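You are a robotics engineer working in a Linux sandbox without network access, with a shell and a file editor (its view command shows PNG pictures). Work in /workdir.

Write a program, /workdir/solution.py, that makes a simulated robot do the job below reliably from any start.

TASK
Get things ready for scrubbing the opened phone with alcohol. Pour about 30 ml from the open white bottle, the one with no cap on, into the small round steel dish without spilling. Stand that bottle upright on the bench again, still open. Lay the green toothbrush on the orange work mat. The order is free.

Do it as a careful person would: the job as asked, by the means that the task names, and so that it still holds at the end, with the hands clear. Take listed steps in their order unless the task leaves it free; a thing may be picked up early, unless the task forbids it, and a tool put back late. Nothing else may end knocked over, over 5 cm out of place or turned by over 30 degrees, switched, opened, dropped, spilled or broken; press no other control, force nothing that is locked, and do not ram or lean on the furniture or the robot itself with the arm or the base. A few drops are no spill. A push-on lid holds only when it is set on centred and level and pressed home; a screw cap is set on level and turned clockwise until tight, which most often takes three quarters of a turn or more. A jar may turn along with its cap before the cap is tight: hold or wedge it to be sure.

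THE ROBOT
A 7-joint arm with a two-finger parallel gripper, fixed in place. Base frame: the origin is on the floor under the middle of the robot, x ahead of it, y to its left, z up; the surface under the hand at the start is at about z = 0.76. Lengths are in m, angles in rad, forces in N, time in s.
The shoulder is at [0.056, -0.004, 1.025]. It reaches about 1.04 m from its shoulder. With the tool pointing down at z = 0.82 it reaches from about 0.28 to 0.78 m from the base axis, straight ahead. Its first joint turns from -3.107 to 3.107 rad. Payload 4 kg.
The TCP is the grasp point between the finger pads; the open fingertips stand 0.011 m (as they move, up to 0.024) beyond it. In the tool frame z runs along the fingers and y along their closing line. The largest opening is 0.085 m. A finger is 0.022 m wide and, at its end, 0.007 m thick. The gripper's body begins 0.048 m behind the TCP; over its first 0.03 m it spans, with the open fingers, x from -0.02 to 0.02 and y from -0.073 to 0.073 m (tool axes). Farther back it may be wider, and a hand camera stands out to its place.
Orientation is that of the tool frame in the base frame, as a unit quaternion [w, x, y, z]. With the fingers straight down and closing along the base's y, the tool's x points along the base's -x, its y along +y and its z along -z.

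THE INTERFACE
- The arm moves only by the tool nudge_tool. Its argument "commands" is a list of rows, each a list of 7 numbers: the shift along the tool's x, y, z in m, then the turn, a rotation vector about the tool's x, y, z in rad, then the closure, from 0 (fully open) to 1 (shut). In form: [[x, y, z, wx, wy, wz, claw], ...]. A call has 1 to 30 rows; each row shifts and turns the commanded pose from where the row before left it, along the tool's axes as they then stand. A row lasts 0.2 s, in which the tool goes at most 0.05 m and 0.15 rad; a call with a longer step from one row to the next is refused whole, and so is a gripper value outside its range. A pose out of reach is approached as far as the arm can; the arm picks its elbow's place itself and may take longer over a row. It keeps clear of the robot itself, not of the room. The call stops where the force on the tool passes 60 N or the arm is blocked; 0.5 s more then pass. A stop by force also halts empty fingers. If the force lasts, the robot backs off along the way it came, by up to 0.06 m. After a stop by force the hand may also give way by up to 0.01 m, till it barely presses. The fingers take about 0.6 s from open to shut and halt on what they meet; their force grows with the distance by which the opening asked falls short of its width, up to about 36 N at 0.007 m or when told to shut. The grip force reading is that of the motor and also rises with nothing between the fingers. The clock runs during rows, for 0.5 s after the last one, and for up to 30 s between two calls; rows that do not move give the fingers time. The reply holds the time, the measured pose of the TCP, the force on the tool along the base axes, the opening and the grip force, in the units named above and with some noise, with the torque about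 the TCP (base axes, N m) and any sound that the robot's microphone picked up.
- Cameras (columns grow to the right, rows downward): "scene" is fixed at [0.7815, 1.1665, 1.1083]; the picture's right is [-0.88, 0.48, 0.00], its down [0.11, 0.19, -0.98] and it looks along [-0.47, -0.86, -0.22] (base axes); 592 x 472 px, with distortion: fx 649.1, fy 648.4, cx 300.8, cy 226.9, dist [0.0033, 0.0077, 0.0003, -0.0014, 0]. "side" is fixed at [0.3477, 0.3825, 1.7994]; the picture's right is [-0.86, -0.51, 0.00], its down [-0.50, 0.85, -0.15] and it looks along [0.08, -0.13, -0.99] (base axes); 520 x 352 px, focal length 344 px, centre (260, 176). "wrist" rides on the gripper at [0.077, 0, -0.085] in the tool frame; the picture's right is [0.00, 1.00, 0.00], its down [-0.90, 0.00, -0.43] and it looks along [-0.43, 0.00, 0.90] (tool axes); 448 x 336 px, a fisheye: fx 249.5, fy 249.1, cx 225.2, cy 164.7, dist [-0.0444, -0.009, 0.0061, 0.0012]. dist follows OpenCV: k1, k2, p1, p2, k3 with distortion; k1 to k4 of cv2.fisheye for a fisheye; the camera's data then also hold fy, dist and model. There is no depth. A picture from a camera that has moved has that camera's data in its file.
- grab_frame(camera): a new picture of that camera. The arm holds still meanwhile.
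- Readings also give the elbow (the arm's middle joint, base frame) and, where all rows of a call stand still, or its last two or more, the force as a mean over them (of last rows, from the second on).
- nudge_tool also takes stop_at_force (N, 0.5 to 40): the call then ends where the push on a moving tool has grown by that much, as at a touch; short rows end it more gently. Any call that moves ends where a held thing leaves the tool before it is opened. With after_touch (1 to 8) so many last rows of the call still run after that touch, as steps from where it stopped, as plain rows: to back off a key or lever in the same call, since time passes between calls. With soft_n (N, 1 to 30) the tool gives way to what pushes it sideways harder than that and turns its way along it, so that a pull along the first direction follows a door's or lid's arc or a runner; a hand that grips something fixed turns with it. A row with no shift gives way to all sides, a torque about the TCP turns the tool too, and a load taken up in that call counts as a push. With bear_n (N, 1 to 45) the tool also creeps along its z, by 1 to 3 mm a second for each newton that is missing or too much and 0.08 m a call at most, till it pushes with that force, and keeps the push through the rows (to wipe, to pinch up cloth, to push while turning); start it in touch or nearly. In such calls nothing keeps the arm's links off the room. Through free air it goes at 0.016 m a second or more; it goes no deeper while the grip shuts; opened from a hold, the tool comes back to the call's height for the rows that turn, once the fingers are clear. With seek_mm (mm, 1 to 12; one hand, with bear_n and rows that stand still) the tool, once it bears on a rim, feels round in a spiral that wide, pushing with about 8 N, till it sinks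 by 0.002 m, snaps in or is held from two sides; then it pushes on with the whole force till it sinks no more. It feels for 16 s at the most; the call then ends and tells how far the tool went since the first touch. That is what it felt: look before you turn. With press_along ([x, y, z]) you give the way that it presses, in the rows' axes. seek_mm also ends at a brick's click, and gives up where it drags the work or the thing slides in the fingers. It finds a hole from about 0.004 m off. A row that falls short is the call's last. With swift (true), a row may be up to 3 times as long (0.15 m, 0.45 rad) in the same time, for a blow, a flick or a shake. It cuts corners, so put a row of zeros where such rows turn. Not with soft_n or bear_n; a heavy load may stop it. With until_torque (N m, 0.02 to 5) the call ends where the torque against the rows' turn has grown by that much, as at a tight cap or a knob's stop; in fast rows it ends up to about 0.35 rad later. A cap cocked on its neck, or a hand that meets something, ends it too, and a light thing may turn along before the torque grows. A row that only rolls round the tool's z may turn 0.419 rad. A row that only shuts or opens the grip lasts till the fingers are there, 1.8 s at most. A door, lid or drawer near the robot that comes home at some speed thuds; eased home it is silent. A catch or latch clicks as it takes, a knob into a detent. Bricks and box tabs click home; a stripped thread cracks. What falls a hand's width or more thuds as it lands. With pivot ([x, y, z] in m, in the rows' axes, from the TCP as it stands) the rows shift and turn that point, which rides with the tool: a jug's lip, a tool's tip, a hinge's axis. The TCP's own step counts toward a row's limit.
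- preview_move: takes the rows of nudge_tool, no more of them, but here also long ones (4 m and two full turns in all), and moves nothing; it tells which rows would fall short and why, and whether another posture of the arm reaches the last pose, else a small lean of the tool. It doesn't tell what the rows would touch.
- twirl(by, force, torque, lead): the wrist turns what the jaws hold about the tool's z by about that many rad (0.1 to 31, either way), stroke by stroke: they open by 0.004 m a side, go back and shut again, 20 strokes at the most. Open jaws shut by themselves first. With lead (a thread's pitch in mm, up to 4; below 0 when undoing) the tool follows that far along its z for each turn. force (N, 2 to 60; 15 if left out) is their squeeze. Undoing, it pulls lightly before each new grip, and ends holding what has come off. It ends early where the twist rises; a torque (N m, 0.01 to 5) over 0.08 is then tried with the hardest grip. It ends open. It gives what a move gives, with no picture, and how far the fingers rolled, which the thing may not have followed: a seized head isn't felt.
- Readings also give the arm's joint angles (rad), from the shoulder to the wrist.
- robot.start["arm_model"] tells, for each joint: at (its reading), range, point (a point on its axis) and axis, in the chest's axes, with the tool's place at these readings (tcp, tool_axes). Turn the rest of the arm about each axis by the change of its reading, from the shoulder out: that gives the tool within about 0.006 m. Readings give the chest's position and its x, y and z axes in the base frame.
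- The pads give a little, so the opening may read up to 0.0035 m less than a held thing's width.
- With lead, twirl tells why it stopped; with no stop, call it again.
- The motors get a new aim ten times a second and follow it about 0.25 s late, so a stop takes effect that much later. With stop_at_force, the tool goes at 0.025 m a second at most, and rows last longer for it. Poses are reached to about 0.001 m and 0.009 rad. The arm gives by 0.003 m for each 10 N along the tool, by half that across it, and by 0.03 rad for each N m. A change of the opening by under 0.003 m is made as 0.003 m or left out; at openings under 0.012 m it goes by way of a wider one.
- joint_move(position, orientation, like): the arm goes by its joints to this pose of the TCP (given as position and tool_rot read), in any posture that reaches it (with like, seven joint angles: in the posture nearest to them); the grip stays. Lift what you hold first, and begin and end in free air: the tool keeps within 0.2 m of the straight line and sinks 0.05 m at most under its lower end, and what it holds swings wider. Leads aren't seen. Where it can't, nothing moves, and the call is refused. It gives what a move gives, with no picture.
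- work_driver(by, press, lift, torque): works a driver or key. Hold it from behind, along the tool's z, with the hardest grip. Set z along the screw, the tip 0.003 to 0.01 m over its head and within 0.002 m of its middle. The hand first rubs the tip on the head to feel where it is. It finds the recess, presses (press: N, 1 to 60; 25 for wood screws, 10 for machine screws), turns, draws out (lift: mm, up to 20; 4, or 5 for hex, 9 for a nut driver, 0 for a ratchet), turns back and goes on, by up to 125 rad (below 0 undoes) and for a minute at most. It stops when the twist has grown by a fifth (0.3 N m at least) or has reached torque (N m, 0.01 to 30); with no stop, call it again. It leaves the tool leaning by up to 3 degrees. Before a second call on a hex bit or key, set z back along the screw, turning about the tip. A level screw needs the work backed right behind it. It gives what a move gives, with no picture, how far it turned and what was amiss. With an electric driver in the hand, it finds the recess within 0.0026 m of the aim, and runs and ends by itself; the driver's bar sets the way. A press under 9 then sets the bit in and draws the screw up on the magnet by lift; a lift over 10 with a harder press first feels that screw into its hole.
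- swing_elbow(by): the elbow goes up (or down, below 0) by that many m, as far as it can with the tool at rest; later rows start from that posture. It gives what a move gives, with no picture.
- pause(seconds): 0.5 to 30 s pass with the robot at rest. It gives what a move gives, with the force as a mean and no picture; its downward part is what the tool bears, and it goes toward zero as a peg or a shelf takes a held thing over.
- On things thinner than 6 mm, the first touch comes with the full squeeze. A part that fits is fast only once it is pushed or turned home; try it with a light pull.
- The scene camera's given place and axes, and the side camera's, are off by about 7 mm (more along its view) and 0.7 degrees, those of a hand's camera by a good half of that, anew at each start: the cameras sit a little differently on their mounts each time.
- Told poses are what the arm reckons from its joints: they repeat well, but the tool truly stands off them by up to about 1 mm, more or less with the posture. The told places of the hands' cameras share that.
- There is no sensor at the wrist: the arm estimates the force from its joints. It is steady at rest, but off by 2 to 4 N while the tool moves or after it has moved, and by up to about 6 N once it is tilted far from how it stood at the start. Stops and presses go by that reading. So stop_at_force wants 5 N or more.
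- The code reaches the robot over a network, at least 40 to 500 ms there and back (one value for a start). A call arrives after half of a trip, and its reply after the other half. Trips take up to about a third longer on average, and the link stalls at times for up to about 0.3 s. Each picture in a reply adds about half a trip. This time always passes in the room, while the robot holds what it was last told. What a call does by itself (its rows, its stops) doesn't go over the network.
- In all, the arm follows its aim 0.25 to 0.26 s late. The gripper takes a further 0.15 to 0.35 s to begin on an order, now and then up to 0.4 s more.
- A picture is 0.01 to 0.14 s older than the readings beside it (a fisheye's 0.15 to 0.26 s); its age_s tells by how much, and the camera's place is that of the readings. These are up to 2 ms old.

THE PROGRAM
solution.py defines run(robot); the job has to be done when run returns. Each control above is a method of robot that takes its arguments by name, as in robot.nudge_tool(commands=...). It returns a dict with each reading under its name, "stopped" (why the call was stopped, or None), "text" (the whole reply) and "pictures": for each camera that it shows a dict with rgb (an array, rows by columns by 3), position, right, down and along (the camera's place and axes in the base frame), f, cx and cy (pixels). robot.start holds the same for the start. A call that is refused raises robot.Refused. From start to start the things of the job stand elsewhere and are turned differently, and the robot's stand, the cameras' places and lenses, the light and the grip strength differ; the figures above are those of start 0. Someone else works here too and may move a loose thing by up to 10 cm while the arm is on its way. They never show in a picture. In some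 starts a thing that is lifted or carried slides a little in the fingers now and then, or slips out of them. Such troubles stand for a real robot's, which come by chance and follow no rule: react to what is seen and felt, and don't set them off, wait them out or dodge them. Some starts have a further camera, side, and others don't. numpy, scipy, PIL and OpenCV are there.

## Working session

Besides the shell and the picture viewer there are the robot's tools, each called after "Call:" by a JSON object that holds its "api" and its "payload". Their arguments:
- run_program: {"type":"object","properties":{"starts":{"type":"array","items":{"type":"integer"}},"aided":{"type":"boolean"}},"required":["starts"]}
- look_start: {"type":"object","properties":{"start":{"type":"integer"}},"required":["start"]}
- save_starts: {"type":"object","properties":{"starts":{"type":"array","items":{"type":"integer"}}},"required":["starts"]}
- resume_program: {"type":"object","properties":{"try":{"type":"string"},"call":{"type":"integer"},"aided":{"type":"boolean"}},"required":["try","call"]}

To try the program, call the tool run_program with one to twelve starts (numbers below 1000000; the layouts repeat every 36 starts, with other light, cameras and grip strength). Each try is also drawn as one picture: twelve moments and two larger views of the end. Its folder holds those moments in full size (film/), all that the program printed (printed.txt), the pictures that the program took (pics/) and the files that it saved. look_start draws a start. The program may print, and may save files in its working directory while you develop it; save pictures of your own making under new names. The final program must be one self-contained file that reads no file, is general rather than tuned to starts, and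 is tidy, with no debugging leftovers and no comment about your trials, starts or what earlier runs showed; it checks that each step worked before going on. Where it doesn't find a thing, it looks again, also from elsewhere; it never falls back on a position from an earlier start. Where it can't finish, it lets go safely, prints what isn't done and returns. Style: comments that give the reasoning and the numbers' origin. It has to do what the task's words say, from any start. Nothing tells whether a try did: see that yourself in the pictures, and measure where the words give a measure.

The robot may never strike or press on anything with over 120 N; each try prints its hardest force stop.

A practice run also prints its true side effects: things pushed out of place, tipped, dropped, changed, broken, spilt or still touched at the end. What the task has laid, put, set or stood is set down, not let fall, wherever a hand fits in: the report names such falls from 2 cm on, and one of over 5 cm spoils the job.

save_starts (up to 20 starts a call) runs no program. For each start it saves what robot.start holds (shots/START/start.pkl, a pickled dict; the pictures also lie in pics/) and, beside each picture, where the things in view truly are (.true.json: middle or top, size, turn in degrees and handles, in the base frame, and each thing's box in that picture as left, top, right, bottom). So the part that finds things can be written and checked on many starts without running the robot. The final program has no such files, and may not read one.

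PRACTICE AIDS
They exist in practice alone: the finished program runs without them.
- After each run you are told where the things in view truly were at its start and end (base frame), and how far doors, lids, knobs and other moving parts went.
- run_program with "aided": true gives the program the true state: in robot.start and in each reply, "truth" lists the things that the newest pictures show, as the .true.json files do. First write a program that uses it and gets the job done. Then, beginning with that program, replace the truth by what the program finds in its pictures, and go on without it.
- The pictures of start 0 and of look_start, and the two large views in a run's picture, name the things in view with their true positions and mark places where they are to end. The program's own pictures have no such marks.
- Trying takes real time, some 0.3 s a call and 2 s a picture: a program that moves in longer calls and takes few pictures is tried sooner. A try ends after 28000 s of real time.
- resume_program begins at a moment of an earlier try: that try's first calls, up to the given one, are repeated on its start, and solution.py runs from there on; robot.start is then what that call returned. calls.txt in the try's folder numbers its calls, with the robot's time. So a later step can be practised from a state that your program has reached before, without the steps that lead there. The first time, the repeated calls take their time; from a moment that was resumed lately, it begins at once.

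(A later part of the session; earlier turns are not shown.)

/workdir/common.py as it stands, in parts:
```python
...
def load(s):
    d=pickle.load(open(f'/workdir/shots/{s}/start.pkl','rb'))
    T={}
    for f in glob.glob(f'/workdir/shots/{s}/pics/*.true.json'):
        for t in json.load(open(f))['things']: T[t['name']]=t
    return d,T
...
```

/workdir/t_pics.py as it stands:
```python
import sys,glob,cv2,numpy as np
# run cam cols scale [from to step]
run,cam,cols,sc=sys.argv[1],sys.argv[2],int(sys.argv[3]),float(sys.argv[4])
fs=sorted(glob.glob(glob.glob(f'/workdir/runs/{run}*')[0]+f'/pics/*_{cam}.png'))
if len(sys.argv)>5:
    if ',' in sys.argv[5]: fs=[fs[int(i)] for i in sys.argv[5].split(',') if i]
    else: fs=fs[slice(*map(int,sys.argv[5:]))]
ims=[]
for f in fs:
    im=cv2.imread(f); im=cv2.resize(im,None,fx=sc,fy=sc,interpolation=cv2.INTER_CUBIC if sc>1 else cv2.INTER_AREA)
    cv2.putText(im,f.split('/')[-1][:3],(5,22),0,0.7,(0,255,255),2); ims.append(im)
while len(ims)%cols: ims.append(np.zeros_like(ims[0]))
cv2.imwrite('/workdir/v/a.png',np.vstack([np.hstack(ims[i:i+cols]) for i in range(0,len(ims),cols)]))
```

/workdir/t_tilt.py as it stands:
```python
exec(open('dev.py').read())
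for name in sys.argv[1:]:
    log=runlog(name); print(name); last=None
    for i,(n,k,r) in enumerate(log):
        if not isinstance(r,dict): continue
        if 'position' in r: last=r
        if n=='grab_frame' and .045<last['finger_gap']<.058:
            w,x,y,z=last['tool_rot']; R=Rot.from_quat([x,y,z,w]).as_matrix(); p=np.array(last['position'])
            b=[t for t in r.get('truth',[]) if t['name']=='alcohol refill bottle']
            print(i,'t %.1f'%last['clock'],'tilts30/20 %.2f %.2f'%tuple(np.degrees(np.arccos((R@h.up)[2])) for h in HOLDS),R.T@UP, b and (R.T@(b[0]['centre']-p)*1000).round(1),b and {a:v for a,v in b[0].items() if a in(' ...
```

Call:
{"api": "run_program", "payload": {"starts": [7,15,22,26,8], "aided": true}}

```text
start 7: the program ran to its end; ended at 190 s after 93 calls; force stops 0; side effects: none; picture: runs/015_start7/film.png
truly, at the start (base frame, m): alcohol refill bottle middle [0.584, -0.359, 0.817], turned 49.0 degrees; steel dish middle [0.545, -0.474, 0.771], turned -135.0 degrees; repair bench top [0.501, -0.63, 0.76], turned -135.0 degrees; cleaning toothbrush middle [0.336, -0.409, 0.766], turned 161.0 degrees; silicone work mat middle [0.449, -0.285, 0.761], turned -137.0 degrees; zoom knob middle [0.455, -0.177, 1.045], turned to 0.0 degrees (shut 0.0, open 270.0); microscope head middle [0.525, -0.168, 1.034], slid to -0.0003 (shut -0.02, open 0.02); white usb plug middle [0.542, -0.015, 1.176], turned -135.0 degrees; cream usb plug middle [0.561, -0.049, 1.176], turned -135.0 degrees; red usb plug middle [0.594, -0.082, 1.176], turned -135.0 degrees; white usb plug middle [0.61, -0.097, 1.176], turned -135.0 degrees; short white charging lead middle [0.535, -0.007, 0.88]; ring light lead middle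 [0.611, -0.103, 0.916]; focus knob middle [0.608, -0.299, 0.995], turned to -2.5 degrees (shut -180.0, open 180.0); red charging lead middle [0.544, -0.058, 0.838]; long white charging lead middle [0.548, -0.065, 0.832]
truly, at the end (base frame, m): alcohol refill bottle middle [0.583, -0.36, 0.817], turned 49.0 degrees; steel dish middle [0.545, -0.474, 0.771], turned -135.0 degrees; repair bench top [0.501, -0.63, 0.76], turned -135.0 degrees; cleaning toothbrush middle [0.395, -0.335, 0.767], turned 153.0 degrees; silicone work mat middle [0.449, -0.285, 0.761], turned -137.0 degrees; charging board middle [0.341, -0.338, 0.763], turned 153.0 degrees; phone main board middle [0.435, -0.289, 0.763], turned -118.0 degrees; zoom knob middle [0.455, -0.177, 1.045], turned to 0.0 degrees (shut 0.0, open 270.0); tin lid middle [0.496, -0.414, 0.77], turned -135.0 degrees; focus knob middle [0.608, -0.299, 0.995], turned to -2.5 degrees (shut -180.0, open 180.0); solder paste tin middle [0.496, -0.414, 0.766], turned -135.0 degrees; microscope head middle [0.525, -0.168, 1.034], slid to -0.0003 (shut -0.02, open 0.02); phone battery middle [0.513, -0.239, 0.766], turned -141.0 degrees; opened phone middle [0.503, -0.227, 0.765], turned -141.0 degrees; cotton scrap middle [0.216, -0.358, 0.761]; spout cap middle [0.619, -0.435, 0.867], turned -135.0 degrees
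truly, parts that move: zoom knob turns from 0 (shut) to 270 (open) degrees: 0 at the start, 0 to 0 on the way, 0 at the end; microscope head slides from -20 (shut) to 20 (open) mm: -0.3 at the start, -0.3 to -0.3 on the way, -0.3 at the end; focus knob turns from -180 (shut) to 180 (open) degrees: -2.5 at the start, -2.5 to -2.5 on the way, -2.5 at the end; syringe plunger slides from 0 (shut) to 19 (open) mm: 0 at the start, 0 to 0 on the way, 0 at the end; heating plate dial turns from 0 (shut) to 180 (open) degrees: 0 at the start, 0 to 0 on the way, 0 at the end; heating plate button slides from 0 (shut) to 2 (open) mm: -0 at the start, -0 to -0 on the way, -0 at the end; bottle side slides from 0 (shut) to 5 (open) mm: -0 at the start, -0 to -0 on the way, -0 at the end; microscope boom turns from 0 (shut) to 40 (open) degrees: -0 at the start, -0 to -0 on the way, -0 at the end
# plan 0.0039 [60.  22.5 35.  30. ] -1 [-1.663  0.879 -1.     1.646 -0.356  0.565  1.521] [ 0.583 -0.36   0.875] [ 0.542 -0.474  0.783]
# level 0.8753 103.1656
# level 0.8756 103.1656
# held [ 0.493  0.743 -0.471] 0.0512
# held [ 0.63   0.646 -0.869] 0.0512
# held [ 0.593  0.206 -0.799] 0.0512
# held [ 0.944  0.276 -0.695] 0.0512
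# dishfit 0.8128 [ 0.001 -0.001  0.   ]
# top 87.4259
# held [ 0.641  0.992 -1.038] 0.0512
# down False [-0.494 -0.129 -0.7  ] [-5.5, 3.2, 7.1]
# level 0.8751 73.7766
# level 0.8754 74.2833
Poured 29 ml into the dish; the bottle stands on the bench again.
# brush (array([ 0.336, -0.406,  0.   ]), array([ 0.945, -0.327,  0.   ])) [ 0.395 -0.333  0.   ] [ 0.891 -0.454  0.   ] 0.029 (1, 1) [-1.529  0.727 -1.     1.48   0.624  1.277  0.13 ]
# below (array([ 0.336, -0.406,  0.   ]), array([-0.945,  0.327, -0.   ]))
# line 1.0
# gap 0.0112 [1.1, 1.2, 1.4]
# gap 0.0112 [-1.1, 0.5, -0.2]
# gap 0.0112 [0.2, 1.9, 1.3]
# gap 0.0112 [0.3, 0.5, 1.6]
# below (array([ 0.396, -0.333,  0.   ]), array([-0.895,  0.446, -0.   ]))
The toothbrush lies on the mat.

start 15: the program ran to its end; ended at 212 s after 117 calls; force stops 0; side effects: none; picture: runs/015_start15/film.png
truly, at the start (base frame, m): alcohol refill bottle middle [0.68, 0.265, 0.817], turned 148.0 degrees; steel dish middle [0.359, 0.511, 0.771], turned -38.0 degrees; repair bench top [0.63, 0.431, 0.76], turned -45.0 degrees; cleaning toothbrush middle [0.409, 0.265, 0.766], turned -109.0 degrees; silicone work mat middle [0.285, 0.378, 0.761], turned -47.0 degrees; zoom knob middle [0.178, 0.384, 1.045], turned to 0.0 degrees (shut 0.0, open 270.0); microscope head middle [0.168, 0.455, 1.034], slid to -0.0003 (shut -0.02, open 0.02); focus knob middle [0.3, 0.538, 0.995], turned to -2.5 degrees (shut -180.0, open 180.0); phone main board middle [0.289, 0.364, 0.763], turned -28.0 degrees; charging board middle [0.339, 0.27, 0.763], turned -117.0 degrees; tin lid middle [0.414, 0.425, 0.77], turned -45.0 degrees; solder paste tin middle [0.414, 0.425, 0.766], turned -45.0 degrees; microscope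 boom middle [0.209, 0.597, 0.987], turned to -0.0 degrees (shut 0.0, open 40.0); phone battery middle [0.239, 0.442, 0.766], turned -51.0 degrees; opened phone middle [0.227, 0.432, 0.765], turned -51.0 degrees; spout cap middle [0.435, 0.548, 0.867], turned -45.0 degrees
truly, at the end (base frame, m): alcohol refill bottle middle [0.68, 0.267, 0.817], turned 157.0 degrees; steel dish middle [0.359, 0.511, 0.771], turned -37.0 degrees; repair bench top [0.63, 0.431, 0.76], turned -45.0 degrees; cleaning toothbrush middle [0.336, 0.322, 0.767], turned -117.0 degrees; silicone work mat middle [0.285, 0.378, 0.761], turned -47.0 degrees; charging board middle [0.339, 0.27, 0.763], turned -117.0 degrees; phone main board middle [0.289, 0.364, 0.763], turned -28.0 degrees; zoom knob middle [0.178, 0.384, 1.045], turned to 0.0 degrees (shut 0.0, open 270.0); tin lid middle [0.414, 0.425, 0.77], turned -45.0 degrees; focus knob middle [0.3, 0.538, 0.995], turned to -2.5 degrees (shut -180.0, open 180.0); solder paste tin middle [0.414, 0.425, 0.766], turned -45.0 degrees; microscope head middle [0.168, 0.455, 1.034], slid to -0.0003 (shut -0.02, open 0.02); phone battery middle [0.239, 0.442, 0.766], turned -51.0 degrees; opened phone middle [0.227, 0.432, 0.765], turned -51.0 degrees; cotton scrap middle [0.358, 0.145, 0.761]; syringe plunger middle [0.474, 0.192, 0.771], slid to 0.0 (shut 0.0, open 0.019)
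truly, parts that move: zoom knob turns from 0 (shut) to 270 (open) degrees: 0 at the start, 0 to 0 on the way, 0 at the end; microscope head slides from -20 (shut) to 20 (open) mm: -0.3 at the start, -0.3 to -0.3 on the way, -0.3 at the end; focus knob turns from -180 (shut) to 180 (open) degrees: -2.5 at the start, -2.5 to -2.5 on the way, -2.5 at the end; microscope boom turns from 0 (shut) to 40 (open) degrees: -0 at the start, -0 to -0 on the way, -0 at the end; syringe plunger slides from 0 (shut) to 19 (open) mm: 0 at the start, 0 to 0 on the way, 0 at the end; heating plate dial turns from 0 (shut) to 180 (open) degrees: 0 at the start, 0 to 0 on the way, 0 at the end; bottle side slides from 0 (shut) to 5 (open) mm: -0 at the start, -0 to -0 on the way, -0 at the end; heating plate button slides from 0 (shut) to 2 (open) mm: -0 at the start, -0 to -0 on the way, -0 at the end
# plan -0.0046 [ 45.  112.5  20.   20. ] 1 [-0.464  1.1   -1.     1.098 -0.117  1.079  1.503] [0.68  0.264 0.875] [0.361 0.51  0.783]
# level 0.8759 84.4175
# level 0.8757 83.9108
# held [0.743 0.772 0.605] 0.0533
# held [0.609 0.75  0.108] 0.0533
# held [-0.336  0.785 -1.687] 0.0528
The bottle has shifted in the fingers; it is set down and taken anew.
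# held [-0.111  0.773 -1.733] 0.0528
# down True [-0.304  0.348  1.   ] [-1.5, -1.4, 0.7]
# level 0.8757 84.4175
# level 0.8759 83.9108
# held [0.867 0.433 0.528] 0.0525
# held [1.054 0.49  0.307] 0.0525
# held [0.789 0.742 0.341] 0.0525
# held [ 1.263  0.548 -0.069] 0.0525
# dishfit 0.8399 [0.002 0.    0.   ]
# top 91.3277
# held [ 0.449  0.533 -0.549] 0.0515
# down False [-0.053  0.774 -0.   ] [-3.5, -1.4, 5.3]
# level 0.8758 53.5083
# level 0.8759 53.5083
Poured 31 ml into the dish; the bottle stands on the bench again.
# brush (array([0.406, 0.265, 0.   ]), array([0.329, 0.944, 0.   ])) [0.334 0.325 0.   ] [0.454 0.891 0.   ] 0.0289 (1, 1) [ 0.018  0.604 -1.     1.67   0.545  1.173  0.078]
# below (array([0.407, 0.268, 0.   ]), array([0.327, 0.945, 0.   ]))
# line 1.0
# gap 0.0112 [-1.0, -0.8, -0.4]
# gap 0.0112 [-0.7, -0.8, 0.4]
# gap 0.0109 [1.2, -1.3, 0.8]
# gap 0.0109 [-0.9, -0.1, 1.5]
# below (array([0.334, 0.324, 0.   ]), array([0.453, 0.891, 0.   ]))
The toothbrush lies on the mat.

start 22: the program ran to its end; ended at 223 s after 135 calls; force stops 0; side effects: none; picture: runs/015_start22/film.png
truly, at the start (base frame, m): alcohol refill bottle middle [0.74, 0.323, 0.817], turned -133.0 degrees; steel dish middle [0.509, 0.509, 0.771], turned -45.0 degrees; repair bench top [0.665, 0.466, 0.76], turned -45.0 degrees; cleaning toothbrush middle [0.444, 0.301, 0.766], turned -109.0 degrees; silicone work mat middle [0.321, 0.414, 0.761], turned -47.0 degrees; zoom knob middle [0.213, 0.419, 1.045], turned to 0.0 degrees (shut 0.0, open 270.0); microscope head middle [0.203, 0.49, 1.034], slid to -0.0003 (shut -0.02, open 0.02); focus knob middle [0.335, 0.573, 0.995], turned to -2.5 degrees (shut -180.0, open 180.0); cream usb plug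 middle [0.084, 0.525, 1.176], turned -45.0 degrees; red usb plug middle [0.117, 0.559, 1.176], turned -45.0 degrees; white usb plug middle [0.133, 0.574, 1.176], turned -45.0 degrees; white usb plug middle [0.051, 0.506, 1.176], turned -45.0 degrees; microscope boom middle [0.244, 0.633, 0.987], turned to -0.0 degrees (shut 0.0, open 40.0); ring light lead middle [0.138, 0.576, 0.916]; short white charging lead middle [0.043, 0.5, 0.88]; red charging lead middle [0.093, 0.509, 0.838]
truly, at the end (base frame, m): alcohol refill bottle middle [0.743, 0.325, 0.817], turned -122.0 degrees; steel dish middle [0.509, 0.509, 0.771], turned -45.0 degrees; repair bench top [0.665, 0.466, 0.76], turned -45.0 degrees; cleaning toothbrush middle [0.369, 0.36, 0.767], turned -112.0 degrees; silicone work mat middle [0.321, 0.414, 0.761], turned -47.0 degrees; charging board middle [0.374, 0.306, 0.763], turned -117.0 degrees; phone main board middle [0.324, 0.399, 0.763], turned -28.0 degrees; zoom knob middle [0.213, 0.419, 1.045], turned to 0.0 degrees (shut 0.0, open 270.0); tin lid middle [0.449, 0.461, 0.77], turned -45.0 degrees; focus knob middle [0.335, 0.573, 0.995], turned to -2.5 degrees (shut -180.0, open 180.0); solder paste tin middle [0.449, 0.461, 0.766], turned -45.0 degrees; microscope head middle [0.203, 0.49, 1.034], slid to -0.0003 (shut -0.02, open 0.02); phone battery middle [0.274, 0.478, 0.766], turned -51.0 degrees; opened phone middle [0.262, 0.467, 0.765], turned -51.0 degrees; cotton scrap middle [0.394, 0.181, 0.761]; spout cap middle [0.47, 0.584, 0.867], turned -45.0 degrees
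truly, parts that move: zoom knob turns from 0 (shut) to 270 (open) degrees: 0 at the start, 0 to 0 on the way, 0 at the end; microscope head slides from -20 (shut) to 20 (open) mm: -0.3 at the start, -0.3 to -0.3 on the way, -0.3 at the end; focus knob turns from -180 (shut) to 180 (open) degrees: -2.5 at the start, -2.5 to -2.5 on the way, -2.5 at the end; microscope boom turns from 0 (shut) to 40 (open) degrees: -0 at the start, -0 to -0 on the way, -0 at the end; syringe plunger slides from 0 (shut) to 19 (open) mm: 0 at the start, 0 to 0 on the way, 0 at the end; heating plate dial turns from 0 (shut) to 180 (open) degrees: 0 at the start, 0 to 0 on the way, 0 at the end; bottle side slides from 0 (shut) to 5 (open) mm: -0 at the start, -0 to -0 on the way, -0 at the end
# plan 0.0229 [15. 30. 35. 30.] -1 [-0.411  0.939 -1.     1.512 -0.087  0.302  0.927] [0.739 0.323 0.875] [0.509 0.508 0.783]
# level 0.8757 80.8705
# level 0.8757 80.8705
# held [ 0.798 -0.06  -0.356] 0.0533
# held [ 0.566  0.381 -0.651] 0.0527
# held [-0.6    0.375 -1.797] 0.0512
The bottle has shifted in the fingers; it is set down and taken anew.
# held [-10.331   0.324  -7.342] 0.0512
# down True [-0.121 -0.885  7.4  ] [-0.2, 0.4, -1.4]
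# level 0.8756 80.8705
# level 0.8755 81.3772
# held [ 0.001  0.084 -0.276] 0.0512
# held [-25.246   0.663  21.057] 0.0512
The bottle has shifted in the fingers; it is set down and taken anew.
# held [-24.964   0.526  20.955] 0.0512
# down True [ 0.055  0.139 32.8  ] [0.5, 0.2, -0.2]
# level 0.8757 80.8705
# level 0.8757 80.8705
# held [0.79  0.575 0.412] 0.0512
# held [0.751 0.553 0.468] 0.0512
# held [1.137 0.253 0.264] 0.0512
# held [1.505 0.243 0.207] 0.0512
# dishfit 0.8245 [-0.001  0.     0.   ]
# top 92.004
# held [0.297 0.243 4.265] 0.0512
# down False [ 0.359 -0.308  2.2  ] [-0.1, -0.9, 5.5]
# level 0.8756 40.3339
# level 0.8759 40.8406
Poured 40 ml into the dish; the bottle stands on the bench again.
# brush (array([0.441, 0.301, 0.   ]), array([0.328, 0.945, 0.   ])) [0.367 0.362 0.   ] [0.375 0.927 0.   ] 0.029 (1, 1) [ 0.104  0.715 -1.     1.5    0.616  1.266  0.057]
# below (array([0.441, 0.302, 0.   ]), array([0.324, 0.946, 0.   ]))
# line 1.0
# gap 0.0109 [-0.7, 1.0, -0.4]
# gap 0.0109 [-0.9, 0.4, 0.1]
# gap 0.0109 [0.9, 0.4, -0.8]
# gap 0.0109 [-0.7, 0.7, 0.0]
# below (array([0.366, 0.362, 0.   ]), array([0.372, 0.928, 0.   ]))
The toothbrush lies on the mat.

start 26: the program ran to its end; ended at 148 s after 92 calls; force stops 0; side effects: none; picture: runs/015_start26/film.png
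truly, at the start (base frame, m): alcohol refill bottle middle [0.616, 0.339, 0.817], turned -172.0 degrees; steel dish middle [0.444, 0.436, 0.771], turned -65.0 degrees; repair bench top [0.701, 0.36, 0.76], turned -45.0 degrees; cleaning toothbrush middle [0.48, 0.195, 0.766], turned -109.0 degrees; silicone work mat middle [0.356, 0.307, 0.761], turned -47.0 degrees; button phone housing middle [0.547, 0.07, 0.763], turned -62.0 degrees; button phone board middle [0.566, 0.061, 0.768], turned -51.0 degrees; cotton scrap middle [0.429, 0.075, 0.761]; syringe plunger middle [0.544, 0.121, 0.771], slid to 0.0 (shut 0.0, open 0.019); foam gasket middle [0.532, 0.107, 0.76], turned -64.0 degrees; flux syringe middle [0.611, 0.155, 0.77], turned 27.0 degrees; small display middle [0.596, -0.1, 0.761], turned -44.0 degrees; charging board middle [0.409, 0.2, 0.763], turned -117.0 degrees; plastic opening wedge middle [0.602, 0.187, 0.762], turned -57.0 degrees; heating plate dial middle [0.806, -0.106, 0.821], turned to 0.0 degrees (shut 0.0, open 180.0); bath start button middle [0.685, -0.247, 0.81], slid to -0.0 (shut 0.0, open 0.002)
truly, at the end (base frame, m): alcohol refill bottle middle [0.615, 0.339, 0.817], turned -171.0 degrees; steel dish middle [0.444, 0.436, 0.771], turned -65.0 degrees; repair bench top [0.701, 0.36, 0.76], turned -45.0 degrees; cleaning toothbrush middle [0.404, 0.256, 0.767], turned -113.0 degrees; silicone work mat middle [0.356, 0.307, 0.761], turned -47.0 degrees; charging board middle [0.409, 0.2, 0.763], turned -117.0 degrees; phone main board middle [0.359, 0.293, 0.763], turned -28.0 degrees; zoom knob middle [0.248, 0.313, 1.045], turned to 0.0 degrees (shut 0.0, open 270.0); tin lid middle [0.485, 0.354, 0.77], turned -45.0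 degrees; focus knob middle [0.37, 0.467, 0.995], turned to -2.5 degrees (shut -180.0, open 180.0); solder paste tin middle [0.485, 0.354, 0.766], turned -45.0 degrees; microscope head middle [0.239, 0.384, 1.034], slid to -0.0003 (shut -0.02, open 0.02); phone battery middle [0.309, 0.371, 0.766], turned -51.0 degrees; opened phone middle [0.298, 0.361, 0.765], turned -51.0 degrees; cotton scrap middle [0.429, 0.075, 0.761]; spout cap middle [0.506, 0.477, 0.867], turned -45.0 degrees
truly, parts that move: syringe plunger slides from 0 (shut) to 19 (open) mm: 0 at the start, 0 to 0 on the way, 0 at the end; heating plate dial turns from 0 (shut) to 180 (open) degrees: 0 at the start, 0 to 0 on the way, 0 at the end; bath start button slides from 0 (shut) to 2 (open) mm: -0 at the start, -0 to -0 on the way, -0 at the end; zoom knob turns from 0 (shut) to 270 (open) degrees: 0 at the start, 0 to 0 on the way, 0 at the end; microscope head slides from -20 (shut) to 20 (open) mm: -0.3 at the start, -0.3 to -0.3 on the way, -0.3 at the end; focus knob turns from -180 (shut) to 180 (open) degrees: -2.5 at the start, -2.5 to -2.5 on the way, -2.5 at the end; bottle side slides from 0 (shut) to 5 (open) mm: -0 at the start, -0 to -0 on the way, -0 at the end; tweezers leg turns from 0 (shut) to 5 (open) degrees: -0 at the start, -0 to -0 on the way, -0 at the end
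# plan 0.0034 [ 75.  112.5  20.   20. ] 1 [-0.093  1.28  -1.     0.506 -0.017  1.689  1.654] [0.614 0.336 0.875] [0.444 0.433 0.783]
# level 0.8732 105.1925
# level 0.8733 105.6992
# held [-1.7   -0.513  0.533] 0.0512
# held [-2.118 -0.406  0.286] 0.0512
# held [-1.99  -0.697  0.691] 0.0512
# held [-1.964 -0.113  0.924] 0.0512
# dishfit 0.8526 [0.002 0.001 0.   ]
# top 86.9577
# held [-1.886 -0.453  0.879] 0.0512
# down False [0.151 0.259 0.3  ] [-2.6, -4.7, 6.2]
# level 0.8735 76.3101
# level 0.8732 76.3101
Poured 29 ml into the dish; the bottle stands on the bench again.
# brush (array([0.476, 0.195, 0.   ]), array([0.328, 0.945, 0.   ])) [0.402 0.256 0.   ] [0.391 0.921 0.   ] 0.0289 (1, 1) [-0.163  0.658 -1.     1.591  0.58   1.218  0.288]
# below (array([0.476, 0.195, 0.   ]), array([0.325, 0.946, 0.   ]))
# line 0.99121094
# gap 0.0112 [1.3, -1.6, 2.1]
# gap 0.0112 [-1.1, -0.8, -1.7]
# gap 0.0112 [1.3, -1.9, 0.5]
# gap 0.0112 [0.7, -1.0, 0.6]
# below (array([0.401, 0.256, 0.   ]), array([0.383, 0.924, 0.   ]))
The toothbrush lies on the mat.

start 8: the program ran to its end; ended at 161 s after 96 calls; force stops 0; side effects: none; picture: runs/015_start8/film.png
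truly, at the start (base frame, m): alcohol refill bottle middle [0.569, 0.519, 0.817], turned 132.0 degrees; steel dish middle [0.544, 0.615, 0.771], turned -45.0 degrees; repair bench top [0.701, 0.572, 0.76], turned -45.0 degrees; cleaning toothbrush middle [0.48, 0.407, 0.766], turned -109.0 degrees; silicone work mat middle [0.356, 0.52, 0.761], turned -47.0 degrees; zoom knob middle [0.248, 0.525, 1.045], turned to 0.0 degrees (shut 0.0, open 270.0); microscope head middle [0.239, 0.596, 1.034], slid to -0.0003 (shut -0.02, open 0.02); white usb plug middle [0.086, 0.612, 1.176], turned -45.0 degrees; cream usb plug middle [0.119, 0.631, 1.176], turned -45.0 degrees; short white charging lead middle [0.078, 0.606, 0.88]; red usb plug middle [0.152, 0.665, 1.176], turned -45.0 degrees; red charging lead middle [0.128, 0.615, 0.838]; long white charging lead middle [0.136, 0.619, 0.832]; white usb plug middle [0.168, 0.68, 1.176], turned -45.0 degrees; ring light lead middle [0.174, 0.682, 0.916]; cream charging lead middle [0.111, 0.608, 0.806]
truly, at the end (base frame, m): alcohol refill bottle middle [0.569, 0.518, 0.817], turned 133.0 degrees; steel dish middle [0.544, 0.615, 0.771], turned -45.0 degrees; repair bench top [0.701, 0.572, 0.76], turned -45.0 degrees; cleaning toothbrush middle [0.4, 0.469, 0.767], turned 67.0 degrees; silicone work mat middle [0.356, 0.52, 0.761], turned -47.0 degrees; charging board middle [0.409, 0.412, 0.763], turned -117.0 degrees; phone main board middle [0.359, 0.505, 0.763], turned -28.0 degrees; zoom knob middle [0.248, 0.525, 1.045], turned to 0.0 degrees (shut 0.0, open 270.0); tin lid middle [0.485, 0.567, 0.77], turned -45.0 degrees; focus knob middle [0.37, 0.679, 0.995], turned to -2.5 degrees (shut -180.0, open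 180.0); solder paste tin middle [0.485, 0.567, 0.766], turned -45.0 degrees; microscope head middle [0.239, 0.596, 1.034], slid to -0.0003 (shut -0.02, open 0.02); phone battery middle [0.309, 0.584, 0.766], turned -51.0 degrees; opened phone middle [0.298, 0.573, 0.765], turned -51.0 degrees; cotton scrap middle [0.429, 0.287, 0.761]; spout cap middle [0.505, 0.69, 0.867], turned -45.0 degrees
truly, parts that move: zoom knob turns from 0 (shut) to 270 (open) degrees: 0 at the start, 0 to 0 on the way, 0 at the end; microscope head slides from -20 (shut) to 20 (open) mm: -0.3 at the start, -0.3 to -0.3 on the way, -0.3 at the end; syringe plunger slides from 0 (shut) to 19 (open) mm: 0 at the start, 0 to 0 on the way, 0 at the end; focus knob turns from -180 (shut) to 180 (open) degrees: -2.5 at the start, -2.5 to -2.5 on the way, -2.5 at the end; heating plate dial turns from 0 (shut) to 180 (open) degrees: 0 at the start, 0 to 0 on the way, 0 at the end; heating plate button slides from 0 (shut) to 2 (open) mm: -0 at the start, -0 to -0 on the way, -0 at the end; bottle side slides from 0 (shut) to 5 (open) mm: -0 at the start, -0 to -0 on the way, -0 at the end
# plan 0.0229 [37.5 22.5 35.  30. ] -1 [-0.113  0.906 -1.     1.586 -0.108  0.3    1.084] [0.569 0.516 0.875] [0.543 0.613 0.783]
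# level 0.8747 102.1522
# level 0.8747 102.1522
# held [-0.154 -0.535  0.826] 0.0536
# held [ 0.083 -0.765  1.378] 0.0536
# held [ 0.111 -1.044  1.124] 0.0536
# held [ 0.711 -1.078  0.757] 0.0536
# dishfit 0.8296 [0.002 0.001 0.   ]
# top 87.634
# held [ 0.015 -0.665  1.362] 0.0536
# down False [-0.288 -1.153  0.2  ] [-1.4, -2.7, 4.8]
# level 0.8746 71.2431
# level 0.8749 71.7498
Poured 31 ml into the dish; the bottle stands on the bench again.
# brush (array([0.476, 0.407, 0.   ]), array([0.328, 0.945, 0.   ])) [0.402 0.469 0.   ] [0.391 0.921 0.   ] 0.0268 (-1, 1) [ 0.771  0.725  0.     1.118  0.     1.299 -2.677]
# below (array([0.477, 0.408, 0.   ]), array([0.323, 0.946, 0.   ]))
# line 1.0
# gap 0.0112 [-0.4, 0.8, 1.4]
# gap 0.0112 [-0.3, 2.1, 0.6]
# gap 0.0109 [0.2, -0.5, -0.2]
# gap 0.0109 [0.3, 1.2, 0.1]
# below (array([0.403, 0.468, 0.   ]), array([0.39 , 0.921, 0.   ]))
The toothbrush lies on the mat.
```

```bash
cd /workdir && python t_tilt.py 015_start22 015_start15 | sed "s/'size': \[0.054, 0.054, 0.115\], //; s/tilts30.20//"; python - <<'E'
import pickle
log=pickle.load(open('/workdir/runs/015_start22/log.pkl','rb'))
for i,(n,k,r) in enumerate(log):
    if 45<i<116 and n!='grab_frame': print(i,n[:5],len(k.get('commands',[])),r['clock'],r['finger_gap'],r['grip_force'],(r['stopped'] or '')[:30],end=' | ')
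E
python t_pics.py 015_start22 wrist 5 0.6 14 29 1
```

```text
015_start22
50 t 78.5  0.22 10.13 [ 0.8649 -0.0031 -0.502 ] [ 9.1  0.1 -3. ] {'tilt': 0, 'foot_top_z': [0.76, 0.875]} [0.4, 0.5, -1.1]
53 t 81.7  0.38 9.84 [ 0.8674  0.006  -0.4976] [ 9.4  0.2 -3.4] {'tilt': 1, 'foot_top_z': [0.795, 0.911]} [-0.5, 0.2, -1.8]
56 t 87.4  0.21 9.97 [ 0.8663 -0.0036 -0.4996] [ 7.9  0.1 -4. ] {'tilt': 1, 'foot_top_z': [0.794, 0.91]} [0.8, -1.1, -2.7]
59 t 93.2  0.17 10.12 [ 0.865  -0.0021 -0.5018] [ 1.1 -0.3 -4.7] {'tilt': 6, 'foot_top_z': [0.787, 0.907]} [-0.5, 1.0, -1.6]
72 t 112.7  0.14 10.05 [ 0.8656 -0.0023 -0.5007] [ 8.9 -0.2 -4.1] {'tilt': 0, 'foot_top_z': [0.76, 0.875]} [1.1, -0.7, -1.5]
75 t 116.0  0.09 10.02 [ 0.8658 -0.0015 -0.5003] [-16.4  -0.2  17. ] {'tilt': 0, 'foot_top_z': [0.762, 0.877]} [1.0, -0.2, -1.6]
78 t 118.8  0.01 10.01 [ 0.866   0.0001 -0.5001] [-16.8   0.6  17.1] {'tilt': 0, 'foot_top_z': [0.762, 0.878]} [0.3, 0.1, -2.1]
91 t 134.5  0.26 9.76 [ 0.8681  0.0013 -0.4963] [ 9.   0.6 -3. ] {'tilt': 0, 'foot_top_z': [0.76, 0.875]} [-0.5, -0.9, -0.5]
94 t 137.7  0.31 10.20 [ 0.8642  0.0041 -0.503 ] [ 9.4  0.7 -3.1] {'tilt': 0, 'foot_top_z': [0.795, 0.911]} [0.5, -0.9, -2.1]
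97 t 143.4  0.28 9.87 [ 0.8672 -0.0044 -0.498 ] [ 9.9 -0.4 -3.7] {'tilt': 0, 'foot_top_z': [0.795, 0.91]} [0.6, -0.3, -2.7]
101 t 153.5  71.99 77.26 [ 0.0261  0.8191 -0.5731] [ 8.7 -0.1 -3.2] {'tilt': 72, 'foot_top_z': [0.784, 0.89]} [0.9, -0.4, 0.3]
106 t 172.3  0.11 9.89 [ 0.867   0.     -0.4984] [ 7.6  0.1 -2.3] {'tilt': 3, 'foot_top_z': [0.792, 0.909]} [2.0, 0.0, -1.5]
015_start15
50 t 77.6  9.90 0.21 [ 0.9391  0.0032 -0.3436] [ 1.1 -0.6  0.7] {'tilt': 0, 'foot_top_z': [0.76, 0.875]} [-2.5, -1.5, -0.3]
53 t 80.7  9.86 0.27 [ 0.9388  0.004  -0.3444] [ 1.4 -0.   0.7] {'tilt': 0, 'foot_top_z': [0.794, 0.909]} [-3.2, -1.5, 0.1]
56 t 88.6  10.03 0.25 [ 0.9398 -0.0044 -0.3416] [ 1.  -0.6  0.3] {'tilt': 1, 'foot_top_z': [0.795, 0.911]} [-0.7, -1.3, -3.0]
59 t 96.6  10.08 0.15 [ 0.9401 -0.0023 -0.3408] [ 1.4 -0.3 -0.1] {'tilt': 1, 'foot_top_z': [0.792, 0.909]} [-3.3, -1.3, -1.2]
72 t 117.7  9.78 0.23 [ 0.9384 -0.0011 -0.3456] [ 2.3 -0.4  0.4] {'tilt': 0, 'foot_top_z': [0.76, 0.875]} [-0.9, -1.1, -0.5]
75 t 120.9  9.83 0.20 [ 0.9387 -0.0019 -0.3448] [ 1.4 -0.1  0.4] {'tilt': 0, 'foot_top_z': [0.795, 0.91]} [-2.1, -1.6, -3.2]
78 t 128.8  9.94 0.14 [ 0.9394  0.0022 -0.3429] [ 1.7 -0.3  0.3] {'tilt': 0, 'foot_top_z': [0.793, 0.909]} [-1.4, -2.6, -3.5]
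82 t 138.9  69.24 71.55 [ 0.2133 -0.9161 -0.3395] [ 1.2 -0.6  0.2] {'tilt': 72, 'foot_top_z': [0.786, 0.894]} [-0.8, -1.6, -2.4]
88 t 160.9  10.14 0.21 [ 0.9405 -0.0028 -0.3397] [ 1.9 -0.7  0. ] {'tilt': 1, 'foot_top_z': [0.795, 0.91]} [-2.7, -1.3, 0.5]
47 nudge 3 75.3 0.0719 0.1  | 48 nudge 1 77.2 0.0533 19.8  | 49 pause 0 78.5 0.0533 19.3  | 51 nudge 3 80.4 0.0527 18.4  | 52 pause 0 81.7 0.0527 18.7  | 54 nudge 15 86.2 0.0512 16.2  | 55 pause 0 87.4 0.0512 16.1  | 57 nudge 16 91.9 0.0512 19.4  | 58 pause 0 93.2 0.0512 19.7  | 60 nudge 2 94.9 0.0512 20.2  | 61 nudge 25 100.7 0.0512 19.3 stopped in row 25: the force o | 62 nudge 1 102.1 0.0725 0.1  | 63 nudge 2 103.4 0.0725 0.0  | 64 pause 0 104.7 0.0725 0.1  | 66 nudge 1 106.2 0.0725 0.0  | 67 pause 0 107.5 0.0725 0.1  | 69 nudge 3 109.3 0.0725 0.0  | 70 nudge 1 111.4 0.0512 19.3  | 71 pause 0 112.7 0.0512 19.9  | 73 nudge 3 114.7 0.0512 19.6  | 74 pause 0 116.0 0.0512 19.6  | 76 nudge 1 117.5 0.0512 19.6  | 77 pause 0 118.8 0.0512 19.8  | 79 nudge 2 120.5 0.0512 19.9  | 80 nudge 26 122.6 0.0512 20.0 stopped in row 7: the force on | 81 nudge 1 124.1 0.0719 0.0  | 82 nudge 2 125.2 0.0719 0.1  | 83 pause 0 126.5 0.0719 0.0  | 85 nudge 2 128.2 0.0719 0.1  | 86 pause 0 129.4 0.0719 0.1  | 88 nudge 3 131.3 0.0719 0.0  | 89 nudge 1 133.2 0.0512 19.4  | 90 pause 0 134.5 0.0512 19.7  | 92 nudge 3 136.4 0.0512 20.1  | 93 pause 0 137.7 0.0512 19.8  | 95 nudge 15 142.0 0.0512 19.4  | 96 pause 0 143.4 0.0512 19.9  | 98 nudge 30 150.6 0.0512 20.0  | 99 nudge 4 152.2 0.0512 20.0  | 100 pause 0 153.5 0.0512 19.4  | 102 nudge 23 159.4 0.0512 19.5  | 103 nudge 30 166.2 0.0512 19.4  | 104 nudge 20 171.0 0.0512 18.9  | 105 pause 0 172.3 0.0512 19.2  | 107 nudge 2 174.0 0.0512 19.1  | 108 nudge 26 180.0 0.0512 19.7  | 109 nudge 1 182.0 0.0725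 0.0  | 110 nudge 3 183.4 0.0725 0.1  | 111 pause 0 184.7 0.0725 0.1  | 113 nudge 2 186.3 0.0725 0.1  | 114 pause 0 187.6 0.0725 0.1  | 
```

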